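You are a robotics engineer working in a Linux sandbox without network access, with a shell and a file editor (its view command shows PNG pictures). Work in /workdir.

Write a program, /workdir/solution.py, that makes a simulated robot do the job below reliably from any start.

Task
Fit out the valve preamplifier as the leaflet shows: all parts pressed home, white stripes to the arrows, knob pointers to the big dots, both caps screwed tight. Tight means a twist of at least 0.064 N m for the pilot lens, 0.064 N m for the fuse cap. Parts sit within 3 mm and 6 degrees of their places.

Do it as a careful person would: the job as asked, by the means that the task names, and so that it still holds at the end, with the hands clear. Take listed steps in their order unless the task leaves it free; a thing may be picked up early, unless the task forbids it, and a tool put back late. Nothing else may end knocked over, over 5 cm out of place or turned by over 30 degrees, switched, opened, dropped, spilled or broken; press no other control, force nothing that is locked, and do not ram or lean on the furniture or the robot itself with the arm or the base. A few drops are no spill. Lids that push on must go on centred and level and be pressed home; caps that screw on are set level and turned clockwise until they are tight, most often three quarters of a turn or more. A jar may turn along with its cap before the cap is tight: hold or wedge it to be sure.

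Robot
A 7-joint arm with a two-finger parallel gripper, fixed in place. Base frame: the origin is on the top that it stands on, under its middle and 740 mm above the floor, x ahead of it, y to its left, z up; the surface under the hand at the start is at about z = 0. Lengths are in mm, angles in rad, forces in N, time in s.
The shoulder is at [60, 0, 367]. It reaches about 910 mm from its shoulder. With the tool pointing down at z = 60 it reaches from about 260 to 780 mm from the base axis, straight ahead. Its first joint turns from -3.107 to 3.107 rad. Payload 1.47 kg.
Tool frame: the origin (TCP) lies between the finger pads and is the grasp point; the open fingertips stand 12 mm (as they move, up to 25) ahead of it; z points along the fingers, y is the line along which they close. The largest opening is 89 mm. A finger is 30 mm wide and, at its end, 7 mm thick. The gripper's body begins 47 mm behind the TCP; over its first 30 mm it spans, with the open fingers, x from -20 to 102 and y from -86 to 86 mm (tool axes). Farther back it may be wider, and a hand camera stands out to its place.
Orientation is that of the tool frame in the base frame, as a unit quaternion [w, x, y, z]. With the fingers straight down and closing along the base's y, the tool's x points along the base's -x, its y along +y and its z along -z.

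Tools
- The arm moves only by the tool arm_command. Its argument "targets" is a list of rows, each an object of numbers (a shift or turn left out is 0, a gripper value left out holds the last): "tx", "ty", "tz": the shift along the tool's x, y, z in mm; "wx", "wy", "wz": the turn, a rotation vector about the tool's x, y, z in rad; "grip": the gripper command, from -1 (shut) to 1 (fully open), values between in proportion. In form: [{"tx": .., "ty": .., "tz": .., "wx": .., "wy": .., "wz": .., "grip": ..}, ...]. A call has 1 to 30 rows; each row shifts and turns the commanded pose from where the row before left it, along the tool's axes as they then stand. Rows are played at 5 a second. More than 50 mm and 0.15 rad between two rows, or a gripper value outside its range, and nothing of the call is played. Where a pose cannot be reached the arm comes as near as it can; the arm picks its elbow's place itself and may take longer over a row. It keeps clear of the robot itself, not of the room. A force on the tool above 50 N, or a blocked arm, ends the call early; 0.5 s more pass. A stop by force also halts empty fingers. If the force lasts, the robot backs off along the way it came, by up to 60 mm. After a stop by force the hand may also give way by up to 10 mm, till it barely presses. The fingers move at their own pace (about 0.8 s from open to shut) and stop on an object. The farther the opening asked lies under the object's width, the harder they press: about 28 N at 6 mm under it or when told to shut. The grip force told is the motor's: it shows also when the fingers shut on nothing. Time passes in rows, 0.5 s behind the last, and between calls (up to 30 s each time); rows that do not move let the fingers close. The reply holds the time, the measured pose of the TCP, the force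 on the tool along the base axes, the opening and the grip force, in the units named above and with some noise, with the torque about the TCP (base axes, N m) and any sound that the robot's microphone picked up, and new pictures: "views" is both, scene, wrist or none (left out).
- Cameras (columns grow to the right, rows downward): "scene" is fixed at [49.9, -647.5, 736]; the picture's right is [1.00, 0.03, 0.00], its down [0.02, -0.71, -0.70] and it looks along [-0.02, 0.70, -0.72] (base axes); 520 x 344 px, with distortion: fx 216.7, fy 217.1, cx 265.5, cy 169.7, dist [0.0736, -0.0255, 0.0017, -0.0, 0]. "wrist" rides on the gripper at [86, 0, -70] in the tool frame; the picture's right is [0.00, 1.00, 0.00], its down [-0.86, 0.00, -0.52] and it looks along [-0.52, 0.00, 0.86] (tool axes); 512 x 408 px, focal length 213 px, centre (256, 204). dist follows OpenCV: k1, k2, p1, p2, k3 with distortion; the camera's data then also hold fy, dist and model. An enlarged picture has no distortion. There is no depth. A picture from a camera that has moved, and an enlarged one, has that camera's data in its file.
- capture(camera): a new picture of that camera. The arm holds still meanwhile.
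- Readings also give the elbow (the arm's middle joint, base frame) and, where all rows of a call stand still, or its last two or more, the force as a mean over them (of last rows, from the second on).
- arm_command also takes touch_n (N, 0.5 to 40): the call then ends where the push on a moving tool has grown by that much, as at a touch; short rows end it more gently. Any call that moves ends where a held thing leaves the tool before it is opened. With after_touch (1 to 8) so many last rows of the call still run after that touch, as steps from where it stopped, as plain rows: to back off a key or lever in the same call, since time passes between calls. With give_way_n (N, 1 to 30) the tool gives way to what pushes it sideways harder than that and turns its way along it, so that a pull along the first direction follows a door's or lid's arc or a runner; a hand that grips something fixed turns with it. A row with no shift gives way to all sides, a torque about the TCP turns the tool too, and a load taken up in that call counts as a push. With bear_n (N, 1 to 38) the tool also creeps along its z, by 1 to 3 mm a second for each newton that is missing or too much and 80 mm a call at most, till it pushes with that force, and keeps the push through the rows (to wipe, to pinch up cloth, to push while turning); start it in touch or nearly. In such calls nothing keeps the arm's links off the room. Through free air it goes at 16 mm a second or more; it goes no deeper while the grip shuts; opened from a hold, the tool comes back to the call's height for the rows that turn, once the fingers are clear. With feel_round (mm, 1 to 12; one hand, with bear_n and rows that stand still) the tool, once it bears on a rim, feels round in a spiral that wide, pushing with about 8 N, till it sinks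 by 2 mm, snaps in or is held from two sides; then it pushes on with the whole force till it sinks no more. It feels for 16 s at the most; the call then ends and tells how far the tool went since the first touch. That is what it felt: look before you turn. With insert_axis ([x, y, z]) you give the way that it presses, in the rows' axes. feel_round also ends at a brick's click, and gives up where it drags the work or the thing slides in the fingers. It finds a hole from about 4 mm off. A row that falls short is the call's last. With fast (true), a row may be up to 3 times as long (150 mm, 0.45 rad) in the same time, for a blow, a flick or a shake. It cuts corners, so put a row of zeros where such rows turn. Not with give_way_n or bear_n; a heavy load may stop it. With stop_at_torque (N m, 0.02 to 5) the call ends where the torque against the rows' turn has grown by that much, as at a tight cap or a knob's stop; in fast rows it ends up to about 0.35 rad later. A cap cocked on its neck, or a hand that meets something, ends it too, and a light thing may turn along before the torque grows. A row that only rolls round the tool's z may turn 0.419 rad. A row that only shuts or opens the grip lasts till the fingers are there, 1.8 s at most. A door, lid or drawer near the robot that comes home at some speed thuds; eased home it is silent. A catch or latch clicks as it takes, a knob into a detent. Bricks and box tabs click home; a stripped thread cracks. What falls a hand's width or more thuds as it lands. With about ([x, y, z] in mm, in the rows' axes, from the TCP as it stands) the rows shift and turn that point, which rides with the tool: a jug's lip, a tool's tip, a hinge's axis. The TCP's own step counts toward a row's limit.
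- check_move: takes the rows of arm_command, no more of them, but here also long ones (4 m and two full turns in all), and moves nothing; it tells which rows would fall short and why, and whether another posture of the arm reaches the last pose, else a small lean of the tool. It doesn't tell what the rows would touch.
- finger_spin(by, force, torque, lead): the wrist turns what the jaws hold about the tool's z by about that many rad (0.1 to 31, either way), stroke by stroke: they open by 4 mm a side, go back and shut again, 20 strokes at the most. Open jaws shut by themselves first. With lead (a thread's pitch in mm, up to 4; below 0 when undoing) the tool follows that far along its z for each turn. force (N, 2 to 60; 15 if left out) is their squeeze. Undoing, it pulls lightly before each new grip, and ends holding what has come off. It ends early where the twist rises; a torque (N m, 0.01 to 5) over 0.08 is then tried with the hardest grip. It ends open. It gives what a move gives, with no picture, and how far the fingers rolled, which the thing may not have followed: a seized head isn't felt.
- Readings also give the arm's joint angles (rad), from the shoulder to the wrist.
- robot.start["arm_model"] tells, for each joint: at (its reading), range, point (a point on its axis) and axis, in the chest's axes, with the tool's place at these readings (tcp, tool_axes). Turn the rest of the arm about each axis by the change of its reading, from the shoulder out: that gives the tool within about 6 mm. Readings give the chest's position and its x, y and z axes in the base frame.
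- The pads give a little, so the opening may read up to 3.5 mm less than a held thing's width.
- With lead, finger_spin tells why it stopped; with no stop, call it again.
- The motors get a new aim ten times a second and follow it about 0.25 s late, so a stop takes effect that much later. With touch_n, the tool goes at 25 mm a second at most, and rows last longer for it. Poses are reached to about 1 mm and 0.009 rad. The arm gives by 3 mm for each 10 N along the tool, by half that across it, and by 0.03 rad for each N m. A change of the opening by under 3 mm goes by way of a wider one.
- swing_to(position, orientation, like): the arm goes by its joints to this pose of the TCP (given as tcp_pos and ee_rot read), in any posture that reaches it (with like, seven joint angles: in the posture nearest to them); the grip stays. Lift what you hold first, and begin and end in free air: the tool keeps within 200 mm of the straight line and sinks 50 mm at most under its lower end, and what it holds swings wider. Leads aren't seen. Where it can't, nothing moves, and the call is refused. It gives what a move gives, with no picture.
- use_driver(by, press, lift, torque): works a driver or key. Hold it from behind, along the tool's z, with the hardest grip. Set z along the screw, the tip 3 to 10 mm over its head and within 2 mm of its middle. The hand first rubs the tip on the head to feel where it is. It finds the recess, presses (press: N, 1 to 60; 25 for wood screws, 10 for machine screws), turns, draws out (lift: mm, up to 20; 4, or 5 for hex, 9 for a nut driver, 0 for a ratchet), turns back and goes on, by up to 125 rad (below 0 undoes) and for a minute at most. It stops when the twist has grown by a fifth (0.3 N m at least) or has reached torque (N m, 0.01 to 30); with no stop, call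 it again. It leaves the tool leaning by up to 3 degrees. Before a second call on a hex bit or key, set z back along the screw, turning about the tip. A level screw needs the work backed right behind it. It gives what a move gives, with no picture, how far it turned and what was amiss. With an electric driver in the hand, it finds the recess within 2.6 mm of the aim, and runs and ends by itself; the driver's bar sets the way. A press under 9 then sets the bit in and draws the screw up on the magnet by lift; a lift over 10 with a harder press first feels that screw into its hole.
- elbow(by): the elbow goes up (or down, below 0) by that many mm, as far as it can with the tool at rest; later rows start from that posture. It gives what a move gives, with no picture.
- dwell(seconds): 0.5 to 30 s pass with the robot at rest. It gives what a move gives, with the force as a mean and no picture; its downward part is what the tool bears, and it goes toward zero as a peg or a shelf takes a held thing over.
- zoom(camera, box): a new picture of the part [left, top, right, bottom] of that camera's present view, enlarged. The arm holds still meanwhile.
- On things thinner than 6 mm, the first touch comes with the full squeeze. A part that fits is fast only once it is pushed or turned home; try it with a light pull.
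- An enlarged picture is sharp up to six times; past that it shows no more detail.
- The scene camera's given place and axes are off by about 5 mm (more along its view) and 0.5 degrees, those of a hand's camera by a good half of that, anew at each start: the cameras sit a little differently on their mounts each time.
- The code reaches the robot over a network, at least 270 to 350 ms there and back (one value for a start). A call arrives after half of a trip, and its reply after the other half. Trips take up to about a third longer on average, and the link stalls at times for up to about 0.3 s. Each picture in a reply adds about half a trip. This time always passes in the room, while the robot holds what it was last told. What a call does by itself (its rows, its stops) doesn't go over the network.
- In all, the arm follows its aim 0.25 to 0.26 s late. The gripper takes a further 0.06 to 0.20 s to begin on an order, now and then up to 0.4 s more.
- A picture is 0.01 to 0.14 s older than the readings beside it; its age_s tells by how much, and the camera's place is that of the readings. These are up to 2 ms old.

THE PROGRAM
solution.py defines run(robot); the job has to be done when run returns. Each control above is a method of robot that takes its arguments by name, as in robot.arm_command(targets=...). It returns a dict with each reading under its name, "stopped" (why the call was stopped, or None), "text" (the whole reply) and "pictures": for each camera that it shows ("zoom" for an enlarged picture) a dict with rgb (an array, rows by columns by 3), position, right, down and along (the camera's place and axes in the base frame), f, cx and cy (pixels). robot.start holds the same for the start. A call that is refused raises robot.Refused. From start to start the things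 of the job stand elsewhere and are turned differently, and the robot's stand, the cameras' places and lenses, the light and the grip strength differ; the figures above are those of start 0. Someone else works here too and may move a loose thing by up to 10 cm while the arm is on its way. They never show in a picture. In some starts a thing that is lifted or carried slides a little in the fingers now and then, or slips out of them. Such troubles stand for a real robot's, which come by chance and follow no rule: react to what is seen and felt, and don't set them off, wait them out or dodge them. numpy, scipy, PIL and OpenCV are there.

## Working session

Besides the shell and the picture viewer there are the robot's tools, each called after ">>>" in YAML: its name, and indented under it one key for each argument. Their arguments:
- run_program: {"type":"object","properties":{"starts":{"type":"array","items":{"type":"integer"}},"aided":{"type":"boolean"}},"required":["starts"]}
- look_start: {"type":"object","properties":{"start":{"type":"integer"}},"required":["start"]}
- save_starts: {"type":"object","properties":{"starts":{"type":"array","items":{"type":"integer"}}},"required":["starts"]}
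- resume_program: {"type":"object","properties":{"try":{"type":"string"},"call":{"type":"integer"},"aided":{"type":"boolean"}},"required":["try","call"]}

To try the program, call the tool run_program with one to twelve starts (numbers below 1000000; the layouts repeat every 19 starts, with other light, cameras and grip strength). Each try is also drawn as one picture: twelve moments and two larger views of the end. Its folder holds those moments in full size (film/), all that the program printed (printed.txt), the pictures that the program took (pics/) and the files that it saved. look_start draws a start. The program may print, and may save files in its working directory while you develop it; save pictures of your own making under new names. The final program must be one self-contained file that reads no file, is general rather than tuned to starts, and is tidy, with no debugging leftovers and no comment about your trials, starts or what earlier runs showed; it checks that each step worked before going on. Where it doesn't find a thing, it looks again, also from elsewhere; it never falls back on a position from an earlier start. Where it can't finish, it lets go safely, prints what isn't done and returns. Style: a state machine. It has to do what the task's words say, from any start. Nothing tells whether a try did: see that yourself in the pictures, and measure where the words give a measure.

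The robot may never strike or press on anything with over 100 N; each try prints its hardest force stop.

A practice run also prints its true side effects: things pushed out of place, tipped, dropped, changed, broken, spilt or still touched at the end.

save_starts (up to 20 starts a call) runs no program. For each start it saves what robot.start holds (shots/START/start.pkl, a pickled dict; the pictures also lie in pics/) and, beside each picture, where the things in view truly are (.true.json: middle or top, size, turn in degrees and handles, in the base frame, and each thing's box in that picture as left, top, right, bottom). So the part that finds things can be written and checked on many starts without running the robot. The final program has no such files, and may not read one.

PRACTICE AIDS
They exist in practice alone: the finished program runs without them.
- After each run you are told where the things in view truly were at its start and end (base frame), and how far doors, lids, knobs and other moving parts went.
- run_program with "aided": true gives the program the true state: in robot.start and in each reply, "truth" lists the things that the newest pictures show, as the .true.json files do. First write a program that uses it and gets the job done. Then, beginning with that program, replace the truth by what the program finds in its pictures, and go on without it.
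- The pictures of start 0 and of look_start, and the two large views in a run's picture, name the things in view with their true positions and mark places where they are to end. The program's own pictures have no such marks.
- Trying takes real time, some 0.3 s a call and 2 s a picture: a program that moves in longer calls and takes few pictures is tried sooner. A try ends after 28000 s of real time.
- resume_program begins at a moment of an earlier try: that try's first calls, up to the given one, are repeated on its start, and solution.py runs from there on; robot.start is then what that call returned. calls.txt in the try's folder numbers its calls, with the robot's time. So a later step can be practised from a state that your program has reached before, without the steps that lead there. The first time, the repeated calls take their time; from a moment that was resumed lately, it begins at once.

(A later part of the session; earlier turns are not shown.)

>>> run_program:
  starts: [380,382,384,385,386,387,389,391,393,396]

```text
start 380: the program ran to its end; ended at 1900 s after 1028 calls; force stops 0; side effects: none; picture: runs/039_start380/film.png
truly, at the start (base frame, mm): preamplifier chassis middle [437.0, 162.0, 56.0], turned 137.0 degrees; short glass valve middle [801.0, 371.0, 15.0], turned -37.0 degrees; short glass valve middle [491.0, 317.0, 15.0], turned 47.0 degrees; short glass valve middle [712.0, 89.0, 39.0], turned 74.0 degrees; tall glass valve middle [854.0, 274.0, 19.0], turned 178.0 degrees; tall glass valve middle [795.0, 200.0, 18.0], turned 0.0 degrees; rectifier glass valve middle [649.0, 70.0, 47.0], turned -49.0 degrees; input transformer middle [741.0, 426.0, 18.0], turned -50.0 degrees; output transformer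 middle [439.0, 375.0, 35.0], turned 67.0 degrees; valve shield middle [576.0, -30.0, 43.0], turned -89.0 degrees; valve shield middle [309.0, -283.0, 43.0], turned -78.0 degrees; valve shield middle [67.0, -170.0, 43.0], turned -156.0 degrees; pointer knob middle [413.0, -121.0, 10.0], turned 43.0 degrees; pointer knob middle [327.0, -31.0, 10.0], turned 176.0 degrees; pointer knob middle [335.0, -218.0, 10.0], turned -42.0 degrees; pointer knob middle [421.0, -188.0, 10.0], turned 96.0 degrees
truly, at the end (base frame, mm): preamplifier chassis middle [437.0, 162.0, 56.0], turned 137.0 degrees; tall glass valve middle [434.0, 70.0, 109.0], turned 138.0 degrees; tall glass valve middle [484.0, 24.0, 109.0], turned 137.0 degrees; rectifier glass valve middle [384.0, 116.0, 103.0], turned 139.0 degrees; input transformer middle [527.0, 71.0, 91.0], turned 137.0 degrees; output transformer middle [338.0, 244.0, 91.0], turned 138.0 degrees; valve shield middle [480.0, 115.0, 97.0], turned 58.0 degrees; valve shield middle [433.0, 158.0, 97.0], turned -49.0 degrees; valve shield middle [386.0, 201.0, 97.0], turned -86.0 degrees; pointer knob middle [541.0, 156.0, 66.0], turned 136.0 degrees; pointer knob middle [501.0, 193.0, 66.0], turned 138.0 degrees; pointer knob middle [461.0, 229.0, 66.0], turned 138.0 degrees; pointer knob middle [422.0, 266.0, 66.0], turned 138.0 degrees; pilot lens middle [581.0, 120.0, 74.0], turned 69.0 degrees; fuse cap middle [382.0, 302.0, 78.0], turned 129.0 degrees; valve block middle [668.0, 286.0, 10.0], turned -135.0 degrees
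All parts are fitted.

start 382: the program ran to its end; ended at 1706 s after 935 calls; force stops 0; side effects: none; picture: runs/039_start382/film.png
truly, at the start (base frame, mm): preamplifier chassis middle [255.0, 355.0, 56.0], turned -92.0 degrees; cartridge fuse middle [259.0, 93.0, 16.0], turned 53.0 degrees; short glass valve middle [151.0, 684.0, 39.0], turned -158.0 degrees; short glass valve middle [441.0, 584.0, 39.0], turned -23.0 degrees; short glass valve middle [102.0, 485.0, 39.0], turned 177.0 degrees; tall glass valve middle [447.0, 499.0, 19.0], turned -176.0 degrees; tall glass valve middle [112.0, 587.0, 19.0], turned -46.0 degrees; rectifier glass valve middle [-1.0, 579.0, 47.0], turned 149.0 degrees; input transformer middle [485.0, 654.0, 35.0], turned -73.0 degrees; output transformer middle [470.0, 719.0, 35.0], turned -148.0 degrees; valve shield middle [422.0, 395.0, 43.0], turned -165.0 degrees; valve shield middle [389.0, 14.0, 43.0], turned -49.0 degrees; valve shield middle [524.0, 9.0, 43.0], turned 132.0 degrees; pointer knob middle [326.0, -69.0, 10.0], turned 81.0 degrees; pointer knob middle [46.0, 383.0, 10.0], turned -14.0 degrees; pointer knob middle [345.0, 148.0, 10.0], turned 49.0 degrees
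truly, at the end (base frame, mm): preamplifier chassis middle [270.0, 355.0, 56.0], turned -90.0 degrees; short glass valve middle [276.0, 291.0, 95.0], turned -90.0 degrees; tall glass valve middle [340.0, 482.0, 109.0], turned -90.0 degrees; tall glass valve middle [340.0, 414.0, 109.0], turned -91.0 degrees; rectifier glass valve middle [340.0, 346.0, 103.0], turned -89.0 degrees; input transformer middle [276.0, 483.0, 91.0], turned -92.0 degrees; output transformer middle [276.0, 227.0, 91.0], turned -89.0 degrees; valve shield middle [276.0, 291.0, 97.0], turned 125.0 degrees; valve shield middle [276.0, 419.0, 97.0], turned -43.0 degrees; valve shield middle [276.0, 355.0, 97.0], turned 26.0 degrees; pointer knob middle [204.0, 274.0, 66.0], turned -89.0 degrees; pointer knob middle [204.0, 328.0, 66.0], turned -90.0 degrees; pointer knob middle [204.0, 382.0, 66.0], turned -91.0 degrees; pointer knob middle [204.0, 436.0, 66.0], turned -90.0 degrees; pilot lens middle [204.0, 490.0, 74.0], turned 55.0 degrees; fuse cap middle [204.0, 220.0, 78.0], turned -64.0 degrees
All parts are fitted.

start 384: the program ran to its end; ended at 1476 s after 821 calls; force stops 0; side effects: none; picture: runs/039_start384/film.png
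truly, at the start (base frame, mm): preamplifier chassis middle [275.0, 390.0, 56.0], turned -90.0 degrees; short glass valve middle [109.0, 572.0, 39.0], turned -89.0 degrees; short glass valve middle [258.0, 757.0, 45.0], turned -45.0 degrees; short glass valve middle [58.0, 657.0, 39.0], turned -163.0 degrees; tall glass valve middle [442.0, 711.0, 19.0], turned 43.0 degrees; tall glass valve middle [413.0, 482.0, 19.0], turned -155.0 degrees; rectifier glass valve middle [428.0, 550.0, 47.0], turned -57.0 degrees; input transformer middle [23.0, 773.0, 35.0], turned -6.0 degrees; output transformer middle [99.0, 358.0, 35.0], turned -178.0 degrees; valve shield middle [290.0, 105.0, 43.0], turned -137.0 degrees; valve shield middle [362.0, 142.0, 43.0], turned -13.0 degrees; valve shield middle [431.0, 193.0, 43.0], turned 138.0 degrees; pointer knob middle [301.0, 22.0, 10.0], turned -68.0 degrees; pointer knob middle [493.0, 129.0, 10.0], turned 159.0 degrees; pointer knob middle [430.0, 304.0, 10.0], turned 121.0 degrees; pointer knob middle [502.0, 26.0, 10.0], turned 88.0 degrees
truly, at the end (base frame, mm): preamplifier chassis middle [275.0, 390.0, 56.0], turned -90.0 degrees; short glass valve middle [281.0, 326.0, 95.0], turned -91.0 degrees; tall glass valve middle [345.0, 450.0, 109.0], turned -91.0 degrees; tall glass valve middle [345.0, 518.0, 109.0], turned -90.0 degrees; rectifier glass valve middle [345.0, 382.0, 103.0], turned -89.0 degrees; input transformer middle [281.0, 518.0, 91.0], turned -90.0 degrees; output transformer middle [281.0, 262.0, 91.0], turned -91.0 degrees; valve shield middle [281.0, 454.0, 97.0], turned -86.0 degrees; valve shield middle [281.0, 390.0, 97.0], turned -30.0 degrees; valve shield middle [281.0, 326.0, 97.0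], turned 13.0 degrees; pointer knob middle [209.0, 309.0, 66.0], turned -89.0 degrees; pointer knob middle [209.0, 363.0, 66.0], turned -90.0 degrees; pointer knob middle [209.0, 417.0, 66.0], turned -90.0 degrees; pointer knob middle [209.0, 471.0, 66.0], turned -90.0 degrees; pilot lens middle [209.0, 525.0, 74.0], turned 167.0 degrees; fuse cap middle [209.0, 255.0, 78.0], turned -121.0 degrees
All parts are fitted.

start 385: the program ran to its end; ended at 2063 s after 1146 calls; force stops 0; side effects: none; picture: runs/039_start385/film.png
truly, at the start (base frame, mm): preamplifier chassis middle [390.0, -275.0, 56.0], turned 180.0 degrees; short glass valve middle [791.0, -371.0, 39.0], turned 142.0 degrees; short glass valve middle [464.0, -116.0, 39.0], turned -165.0 degrees; short glass valve middle [580.0, -95.0, 39.0], turned -106.0 degrees; tall glass valve middle [636.0, -484.0, 18.0], turned 33.0 degrees; tall glass valve middle [429.0, -449.0, 19.0], turned 83.0 degrees; rectifier glass valve middle [726.0, -490.0, 16.0], turned -108.0 degrees; input transformer middle [383.0, -88.0, 35.0], turned -14.0 degrees; output transformer middle [572.0, -24.0, 35.0], turned -155.0 degrees; valve shield middle [97.0, -516.0, 43.0], turned -69.0 degrees; valve shield middle [108.0, -380.0, 43.0], turned -7.0 degrees; valve shield middle [23.0, -187.0, 43.0], turned -125.0 degrees; pointer knob middle [182.0, -363.0, 10.0], turned -119.0 degrees; pointer knob middle [318.0, -103.0, 10.0], turned -34.0 degrees; pointer knob middle [312.0, -445.0, 10.0], turned 180.0 degrees; pointer knob middle [11.0, -253.0, 10.0], turned -36.0 degrees
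truly, at the end (base frame, mm): preamplifier chassis middle [390.0, -275.0, 56.0], turned -180.0 degrees; short glass valve middle [326.0, -281.0, 95.0], turned -179.0 degrees; tall glass valve middle [518.0, -345.0, 109.0], turned 180.0 degrees; tall glass valve middle [450.0, -345.0, 109.0], turned 180.0 degrees; rectifier glass valve middle [382.0, -345.0, 103.0], turned -179.0 degrees; input transformer middle [518.0, -281.0, 91.0], turned 180.0 degrees; output transformer middle [262.0, -281.0, 91.0], turned 180.0 degrees; valve shield middle [454.0, -281.0, 97.0], turned -60.0 degrees; valve shield middle [326.0, -281.0, 97.0], turned -6.0 degrees; valve shield middle [390.0, -281.0, 97.0], turned -168.0 degrees; pointer knob middle [471.0, -209.0, 66.0], turned 180.0 degrees; pointer knob middle [417.0, -209.0, 66.0], turned 180.0 degrees; pointer knob middle [363.0, -209.0, 66.0], turned -180.0 degrees; pointer knob middle [309.0, -209.0, 66.0], turned -180.0 degrees; pilot lens middle [525.0, -209.0, 74.0], turned 96.0 degrees; fuse cap middle [255.0, -209.0, 78.0], turned 176.0 degrees
put: the power valve did not go in
put: the power valve did not go in
put: the power valve did not go in
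carry: the power valve did not arrive above its place
put: the power valve did not go in
carry: the arm was stopped on its way: stopped in row 22: the held thing left the tool; the commanded pose is now the measured one
All parts are fitted.

start 386: the program ran to its end; ended at 1886 s after 1092 calls; force stops 0; side effects: none; picture: runs/039_start386/film.png
truly, at the start (base frame, mm): preamplifier chassis middle [208.0, 288.0, 56.0], turned -3.0 degrees; short glass valve middle [128.0, 435.0, 39.0], turned 152.0 degrees; short glass valve middle [194.0, 690.0, 39.0], turned 56.0 degrees; short glass valve middle [18.0, 617.0, 39.0], turned 60.0 degrees; tall glass valve middle [397.0, 663.0, 19.0], turned -170.0 degrees; tall glass valve middle [370.0, 734.0, 20.0], turned -36.0 degrees; rectifier glass valve middle [275.0, 435.0, 47.0], turned 137.0 degrees; input transformer middle [426.0, 384.0, 35.0], turned -68.0 degrees; output transformer middle [105.0, 548.0, 35.0], turned 132.0 degrees; valve shield middle [389.0, 77.0, 43.0], turned -140.0 degrees; valve shield middle [422.0, 148.0, 43.0], turned 156.0 degrees; valve shield middle [258.0, 126.0, 43.0], turned -26.0 degrees; pointer knob middle [429.0, 291.0, 10.0], turned -84.0 degrees; pointer knob middle [399.0, -55.0, 10.0], turned -154.0 degrees; pointer knob middle [416.0, 220.0, 10.0], turned -80.0 degrees; pointer knob middle [480.0, -65.0, 10.0], turned 179.0 degrees
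truly, at the end (base frame, mm): preamplifier chassis middle [200.0, 327.0, 56.0], turned -8.0 degrees; short glass valve middle [264.0, 324.0, 95.0], turned -9.0 degrees; short glass valve middle [201.0, 333.0, 95.0], turned -10.0 degrees; tall glass valve middle [83.0, 414.0, 109.0], turned -8.0 degrees; tall glass valve middle [150.0, 405.0, 109.0], turned -9.0 degrees; rectifier glass valve middle [218.0, 395.0, 103.0], turned -6.0 degrees; input transformer middle [74.0, 351.0, 91.0], turned -9.0 degrees; output transformer middle [328.0, 315.0, 91.0], turned -8.0 degrees; valve shield middle [201.0, 333.0, 97.0], turned 66.0 degrees; valve shield middle [264.0, 324.0, 97.0], turned -93.0 degrees; valve shield middle [138.0, 342.0, 97.0], turned 14.0 degrees; pointer knob middle [111.0, 273.0, 66.0], turned -9.0 degrees; pointer knob middle [164.0, 266.0, 66.0], turned -9.0 degrees; pointer knob middle [218.0, 258.0, 66.0], turned -8.0 degrees; pointer knob middle [271.0, 251.0, 66.0], turned -8.0 degrees; pilot lens middle [57.0, 281.0, 74.0], turned -109.0 degrees
All parts are fitted.

start 387: the program ran to its end; ended at 1602 s after 922 calls; force stops 0; side effects: none; picture: runs/039_start387/film.png
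truly, at the start (base frame, mm): preamplifier chassis middle [286.0, 336.0, 56.0], turned -90.0 degrees; cartridge fuse middle [158.0, 67.0, 16.0], turned 102.0 degrees; short glass valve middle [72.0, 464.0, 39.0], turned 61.0 degrees; short glass valve middle [42.0, 660.0, 39.0], turned 107.0 degrees; short glass valve middle [127.0, 542.0, 39.0], turned 134.0 degrees; tall glass valve middle [284.0, 753.0, 18.0], turned 82.0 degrees; tall glass valve middle [474.0, 634.0, 19.0], turned -57.0 degrees; rectifier glass valve middle [121.0, 314.0, 47.0], turned -69.0 degrees; input transformer middle [477.0, 714.0, 35.0], turned 55.0 degrees; output transformer middle [62.0, 552.0, 35.0], turned -66.0 degrees; valve shield middle [433.0, 421.0, 43.0], turned 63.0 degrees; valve shield middle [401.0, -120.0, 43.0], turned 97.0 degrees; valve shield middle [439.0, 213.0, 43.0], turned -77.0 degrees; pointer knob middle [506.0, 53.0, 10.0], turned 83.0 degrees; pointer knob middle [429.0, -20.0, 10.0], turned -137.0 degrees; pointer knob middle [440.0, 144.0, 10.0], turned 74.0 degrees
truly, at the end (base frame, mm): preamplifier chassis middle [286.0, 336.0, 56.0], turned -90.0 degrees; short glass valve middle [291.0, 272.0, 95.0], turned -90.0 degrees; short glass valve middle [292.0, 336.0, 95.0], turned -92.0 degrees; short glass valve middle [292.0, 400.0, 95.0], turned -91.0 degrees; tall glass valve middle [357.0, 463.0, 109.0], turned -89.0 degrees; tall glass valve middle [356.0, 395.0, 109.0], turned -91.0 degrees; rectifier glass valve middle [356.0, 327.0, 103.0], turned -89.0 degrees; input transformer middle [293.0, 464.0, 91.0], turned -94.0 degrees; output transformer middle [291.0, 208.0, 91.0], turned -92.0 degrees; valve shield middle [292.0, 336.0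, 97.0], turned 62.0 degrees; valve shield middle [292.0, 400.0, 97.0], turned -150.0 degrees; valve shield middle [291.0, 272.0, 97.0], turned 106.0 degrees; pointer knob middle [220.0, 417.0, 66.0], turned -94.0 degrees; pointer knob middle [220.0, 309.0, 66.0], turned -91.0 degrees; pointer knob middle [220.0, 363.0, 66.0], turned -90.0 degrees; pointer knob middle [219.0, 255.0, 66.0], turned -90.0 degrees
carry: the fuse cap has shifted in the fingers
All parts are fitted.

start 389: the program ran to its end; ended at 1674 s after 947 calls; force stops 0; side effects: none; picture: runs/039_start389/film.png
truly, at the start (base frame, mm): preamplifier chassis middle [335.0, -208.0, 56.0], turned 180.0 degrees; short glass valve middle [693.0, -393.0, 39.0], turned 62.0 degrees; short glass valve middle [635.0, -360.0, 39.0], turned -106.0 degrees; short glass valve middle [450.0, -379.0, 39.0], turned -121.0 degrees; tall glass valve middle [737.0, -292.0, 19.0], turned -4.0 degrees; tall glass valve middle [580.0, -395.0, 19.0], turned 0.0 degrees; rectifier glass valve middle [377.0, -371.0, 47.0], turned 154.0 degrees; input transformer middle [590.0, -12.0, 35.0], turned -50.0 degrees; output transformer middle [484.0, -34.0, 35.0], turned -91.0 degrees; valve shield middle [211.0, -39.0, 43.0], turned -79.0 degrees; valve shield middle [197.0, -376.0, 43.0], turned 32.0 degrees; valve shield middle [44.0, -317.0, 43.0], turned 83.0 degrees; pointer knob middle [-76.0, -489.0, 10.0], turned 153.0 degrees; pointer knob middle [338.0, -61.0, 10.0], turned -159.0 degrees; pointer knob middle [64.0, -258.0, 10.0], turned 101.0 degrees; pointer knob middle [135.0, -189.0, 10.0], turned -82.0 degrees
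truly, at the end (base frame, mm): preamplifier chassis middle [335.0, -211.0, 56.0], turned 179.0 degrees; short glass valve middle [271.0, -216.0, 95.0], turned 178.0 degrees; short glass valve middle [335.0, -217.0, 95.0], turned 178.0 degrees; tall glass valve middle [394.0, -283.0, 109.0], turned 179.0 degrees; tall glass valve middle [462.0, -284.0, 109.0], turned 179.0 degrees; rectifier glass valve middle [326.0, -281.0, 103.0], turned 179.0 degrees; input transformer middle [463.0, -220.0, 91.0], turned 179.0 degrees; output transformer middle [207.0, -215.0, 91.0], turned 179.0 degrees; valve shield middle [335.0, -217.0, 97.0], turned -113.0 degrees; valve shield middle [271.0, -216.0, 97.0], turned -59.0 degrees; valve shield middle [399.0, -219.0, 97.0], turned 135.0 degrees; pointer knob middle [256.0, -144.0, 67.0], turned 177.0 degrees; pointer knob middle [364.0, -146.0, 66.0], turned 179.0 degrees; pointer knob middle [310.0, -145.0, 66.0], turned 179.0 degrees; pointer knob middle [418.0, -147.0, 66.0], turned 179.0 degrees; pilot lens middle [472.0, -148.0, 74.0], turned -89.0 degrees
All parts are fitted.

start 391: the program ran to its end; ended at 1759 s after 1013 calls; force stops 0; side effects: none; picture: runs/039_start391/film.png
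truly, at the start (base frame, mm): preamplifier chassis middle [258.0, 298.0, 56.0], turned -93.0 degrees; cartridge fuse middle [162.0, 46.0, 16.0], turned 79.0 degrees; short glass valve middle [-4.0, 377.0, 39.0], turned 32.0 degrees; short glass valve middle [88.0, 667.0, 39.0], turned 171.0 degrees; short glass valve middle [456.0, 649.0, 39.0], turned 112.0 degrees; tall glass valve middle [338.0, 635.0, 59.0], turned -110.0 degrees; tall glass valve middle [111.0, 514.0, 18.0], turned -76.0 degrees; rectifier glass valve middle [438.0, 447.0, 47.0], turned -152.0 degrees; input transformer middle [23.0, 599.0, 35.0], turned -23.0 degrees; output transformer middle [509.0, 552.0, 35.0], turned -122.0 degrees; valve shield middle [508.0, 14.0, 43.0], turned 172.0 degrees; valve shield middle [437.0, 86.0, 43.0], turned 113.0 degrees; valve shield middle [374.0, -170.0, 43.0], turned 48.0 degrees; pointer knob middle [404.0, 228.0, 10.0], turned 65.0 degrees; pointer knob middle [436.0, 301.0, 10.0], turned -116.0 degrees; pointer knob middle [314.0, 89.0, 10.0], turned 138.0 degrees
truly, at the end (base frame, mm): preamplifier chassis middle [273.0, 297.0, 56.0], turned -91.0 degrees; short glass valve middle [279.0, 297.0, 95.0], turned -92.0 degrees; short glass valve middle [278.0, 233.0, 95.0], turned -91.0 degrees; tall glass valve middle [344.0, 356.0, 109.0], turned -92.0 degrees; tall glass valve middle [345.0, 424.0, 109.0], turned -92.0 degrees; rectifier glass valve middle [343.0, 288.0, 103.0], turned -91.0 degrees; input transformer middle [281.0, 425.0, 91.0], turned -91.0 degrees; output transformer middle [277.0, 169.0, 91.0], turned -91.0 degrees; valve shield middle [278.0, 233.0, 97.0], turned 81.0 degrees; valve shield middle [279.0, 297.0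, 97.0], turned 122.0 degrees; valve shield middle [280.0, 361.0, 97.0], turned 142.0 degrees; pointer knob middle [206.0, 217.0, 66.0], turned -91.0 degrees; pointer knob middle [208.0, 325.0, 66.0], turned -91.0 degrees; pointer knob middle [207.0, 271.0, 66.0], turned -92.0 degrees; pointer knob middle [209.0, 379.0, 66.0], turned -91.0 degrees; pilot lens middle [210.0, 433.0, 74.0], turned 96.0 degrees
pick: the fingers did not close on the red knob
All parts are fitted.

start 393: the program ran to its end; ended at 1592 s after 891 calls; force stops 0; side effects: none; picture: runs/039_start393/film.png
truly, at the start (base frame, mm): preamplifier chassis middle [275.0, 340.0, 56.0], turned -90.0 degrees; short glass valve middle [415.0, 702.0, 39.0], turned -38.0 degrees; short glass valve middle [35.0, 378.0, 39.0], turned -144.0 degrees; short glass valve middle [421.0, 575.0, 39.0], turned -105.0 degrees; tall glass valve middle [119.0, 627.0, 18.0], turned -104.0 degrees; tall glass valve middle [443.0, 430.0, 19.0], turned -178.0 degrees; rectifier glass valve middle [123.0, 738.0, 47.0], turned -150.0 degrees; input transformer middle [499.0, 611.0, 35.0], turned -34.0 degrees; output transformer middle [191.0, 738.0, 35.0], turned -10.0 degrees; valve shield middle [431.0, 174.0, 43.0], turned -144.0 degrees; valve shield middle [270.0, -128.0, 43.0], turned -80.0 degrees; valve shield middle [247.0, -51.0, 43.0], turned -145.0 degrees; pointer knob middle [113.0, 349.0, 10.0], turned 98.0 degrees; pointer knob middle [416.0, 101.0, 10.0], turned -74.0 degrees; pointer knob middle [331.0, -55.0, 10.0], turned 134.0 degrees; pointer knob middle [373.0, 0.0, 10.0], turned -156.0 degrees
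truly, at the end (base frame, mm): preamplifier chassis middle [275.0, 340.0, 56.0], turned -90.0 degrees; short glass valve middle [281.0, 276.0, 95.0], turned -91.0 degrees; tall glass valve middle [345.0, 400.0, 109.0], turned -91.0 degrees; tall glass valve middle [345.0, 468.0, 109.0], turned -91.0 degrees; rectifier glass valve middle [345.0, 332.0, 103.0], turned -91.0 degrees; input transformer middle [281.0, 468.0, 91.0], turned -92.0 degrees; output transformer middle [281.0, 212.0, 91.0], turned -89.0 degrees; valve shield middle [281.0, 276.0, 97.0], turned 90.0 degrees; valve shield middle [281.0, 404.0, 97.0], turned 68.0 degrees; valve shield middle [281.0, 340.0, 97.0], turned -163.0 degrees; pointer knob middle [209.0, 421.0, 66.0], turned -91.0 degrees; pointer knob middle [209.0, 367.0, 66.0], turned -90.0 degrees; pointer knob middle [209.0, 313.0, 66.0], turned -90.0 degrees; pointer knob middle [209.0, 259.0, 66.0], turned -90.0 degrees; pilot lens middle [209.0, 475.0, 74.0], turned -83.0 degrees; fuse cap middle [209.0, 205.0, 78.0], turned -167.0 degrees
All parts are fitted.

start 396: the program ran to its end; ended at 1725 s after 985 calls; force stops 0; side effects: none; picture: runs/039_start396/film.png
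truly, at the start (base frame, mm): preamplifier chassis middle [470.0, 81.0, 56.0], turned -135.0 degrees; short glass valve middle [423.0, 412.0, 39.0], turned -105.0 degrees; short glass valve middle [641.0, 490.0, 39.0], turned -80.0 degrees; short glass valve middle [423.0, 273.0, 39.0], turned 31.0 degrees; tall glass valve middle [739.0, 180.0, 19.0], turned -35.0 degrees; tall glass valve middle [611.0, 6.0, 19.0], turned -6.0 degrees; rectifier glass valve middle [402.0, 341.0, 47.0], turned -91.0 degrees; input transformer middle [864.0, 186.0, 35.0], turned 156.0 degrees; output transformer middle [702.0, 413.0, 35.0], turned 122.0 degrees; valve shield middle [315.0, -385.0, 43.0], turned 123.0 degrees; valve shield middle [359.0, -150.0, 43.0], turned -129.0 degrees; valve shield middle [134.0, -170.0, 43.0], turned -48.0 degrees; pointer knob middle [370.0, 247.0, 10.0], turned 152.0 degrees; pointer knob middle [262.0, -171.0, 10.0], turned 47.0 degrees; pointer knob middle [452.0, -271.0, 10.0], turned 83.0 degrees; pointer knob middle [200.0, -137.0, 10.0], turned 108.0 degrees
truly, at the end (base frame, mm): preamplifier chassis middle [470.0, 81.0, 56.0], turned -135.0 degrees; short glass valve middle [429.0, 32.0, 95.0], turned -137.0 degrees; tall glass valve middle [610.0, 122.0, 109.0], turned -135.0 degrees; tall glass valve middle [562.0, 74.0, 109.0], turned -136.0 degrees; rectifier glass valve middle [514.0, 26.0, 103.0], turned -134.0 degrees; input transformer middle [565.0, 168.0, 91.0], turned -136.0 degrees; output transformer middle [384.0, -13.0, 91.0], turned -133.0 degrees; valve shield middle [474.0, 77.0, 97.0], turned 65.0 degrees; valve shield middle [520.0, 122.0, 97.0], turned -179.0 degrees; valve shield middle [429.0, 32.0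, 97.0], turned 113.0 degrees; pointer knob middle [481.0, 185.0, 66.0], turned -134.0 degrees; pointer knob middle [442.0, 147.0, 66.0], turned -136.0 degrees; pointer knob middle [404.0, 109.0, 66.0], turned -137.0 degrees; pointer knob middle [366.0, 71.0, 66.0], turned -135.0 degrees; pilot lens middle [519.0, 223.0, 74.0], turned 40.0 degrees; fuse cap middle [328.0, 33.0, 78.0], turned -29.0 degrees
All parts are fitted.
```

```bash
cd /workdir; cmp solution.py tmp/final_039.py && cmp solution.py runs/039_start380/solution.py && echo same; grep -n "open(\|pickle\|DEBUG\|truth\|np.load\|imread\|imwrite" solution.py; grep -n "print(" solution.py; grep -n "#" solution.py | cut -c1-110; sed -n 1,30p solution.py; ls runs/039_start387/film | tail -4; python3 - <<'E'
import cv2,glob,numpy as np
ims=[]
for d in sorted(glob.glob('runs/039_start*')):
    L=[l.split() for l in open(d+'/calls.txt')]; L=[l for l in L if l and l[0].isdigit()]
    Z=sorted(glob.glob(d+'/pics/*_zoom.png'),key=lambda f:int(f.split('/')[-1].split('_')[0]))
    k=-1; after=False; picks=[]
    for l in L:
        if l[3]=='finger_spin': after=True
        if l[3]=='zoom':
            k+=1
            if after: picks.append(k); after=False
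    for k in picks[-2:]:
        im=cv2.resize(cv2.imread(Z[k]),(250,200)); cv2.putText(im,d[-3:],(3,18),0,.6,(0,255,255),2); ims.append(im)
cv2.imwrite('tmp/a.png',np.vstack([np.hstack(ims[i:i+4]) for i in range(0,20,4)]))
E
```

```text
same
2316:                print(f"{state.name.lower()}: {trouble}")
2659:        print(f"the {self.seat.name} does not sit right")
2713:        print("Not done: " + ", ".join(undone) if undone else "All parts are fitted.")
22:# ------------------------------------------------------------------ geometry
134:# ----------------------------------------------------------------------- arm
344:# -------------------------------------------------------------------- solids
491:# ------------------------------------------------------------------ pictures
493:# Each paint's tint and its spread: red and blue against green, and brightness, all as logarithms.
693:# ------------------------------------------------------------------ fixtures
910:# --------------------------------------------------------------------- parts
1065:# ------------------------------------------------------------- finding parts
1281:# ----------------------------------------------------------------- workplace
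1484:# ------------------------------------------------------------ choosing a grip
1760:# ------------------------------------------------------------ choosing a push
1865:# ---------------------------------------------------------- moving and looking
2068:# ------------------------------------------------------------ finding things out
2269:# ----------------------------------------------------------------------- job
2332:    # Finding the next part and a way to move it
2421:    # Making room
2478:    # Moving a part
2627:    # Making sure
2665:    # When something has gone wrong
"""Fits out the valve preamplifier in the order of its leaflet.

Lengths are in mm, angles in rad, forces in N; places are in the base frame
unless a name says otherwise.
"""
import re
from collections import Counter
from contextlib import suppress
from copy import copy
from dataclasses import dataclass, replace
from enum import Enum, auto
from functools import cached_property, lru_cache
from itertools import islice, product

import cv2
import numpy as np
from scipy import ndimage
from scipy.spatial.transform import Rotation

cv2.setNumThreads(1)

# ------------------------------------------------------------------ geometry

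X, Y, Z = np.eye(3)
DEG = np.pi / 180
SIDES = np.arange(36) * 10 * DEG


def vec(*values):
    return np.array(values, float)
08_984s.png
09_1212s.png
10_1419s.png
11_1602s.png
```

View /workdir/tmp/a.png

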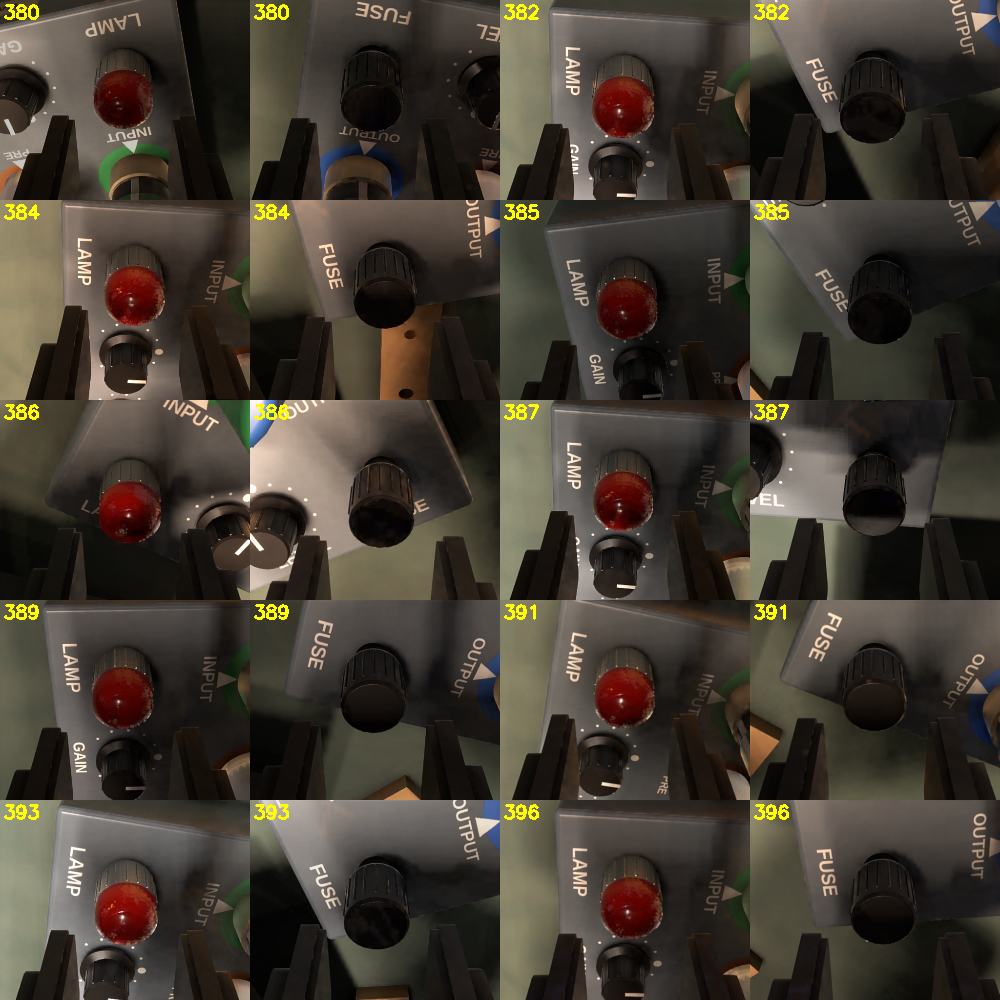

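View /workdir/runs/039_start385/film.png

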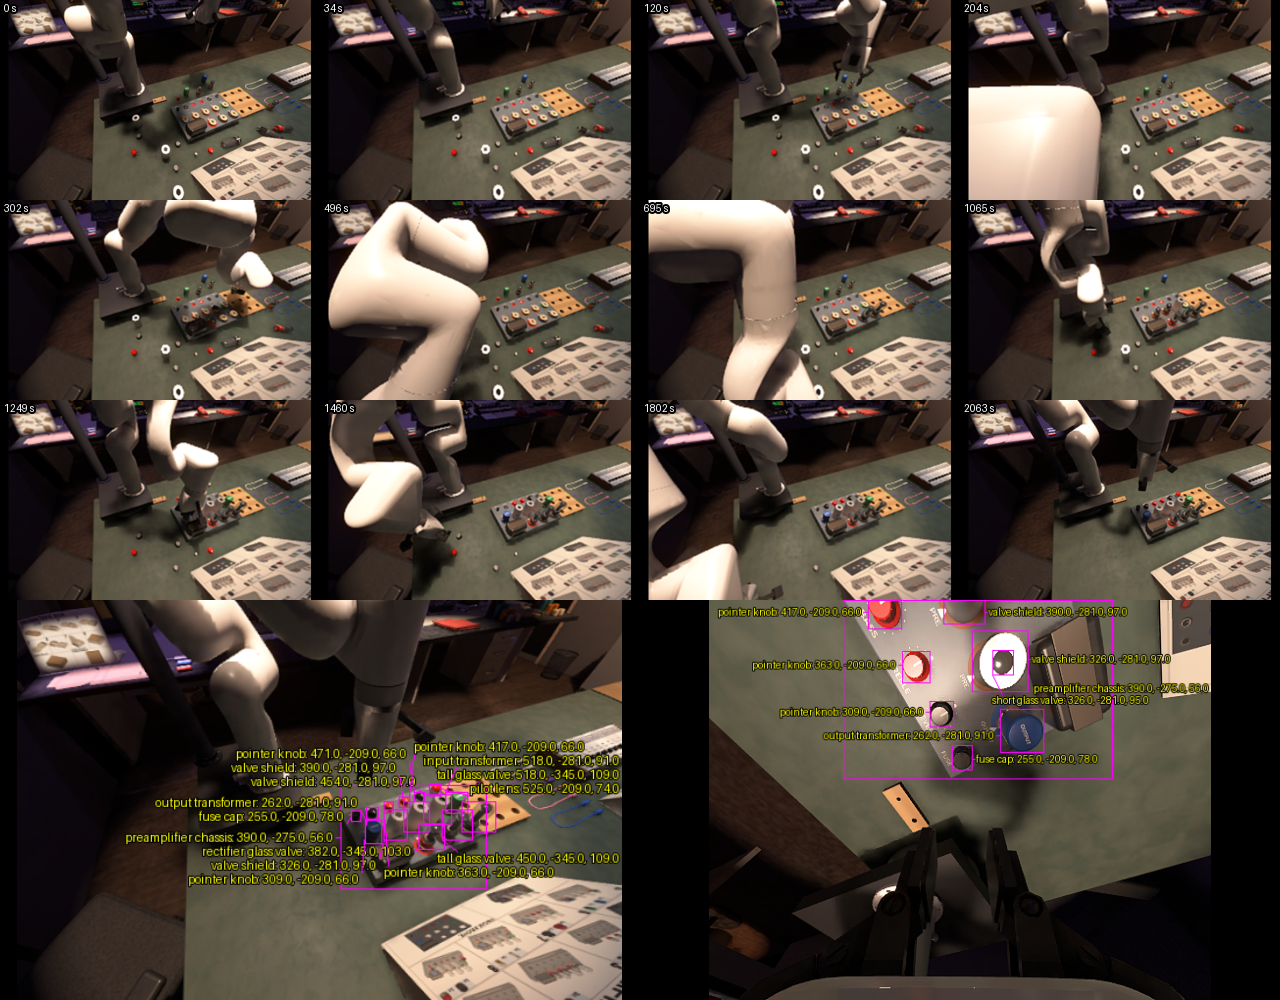

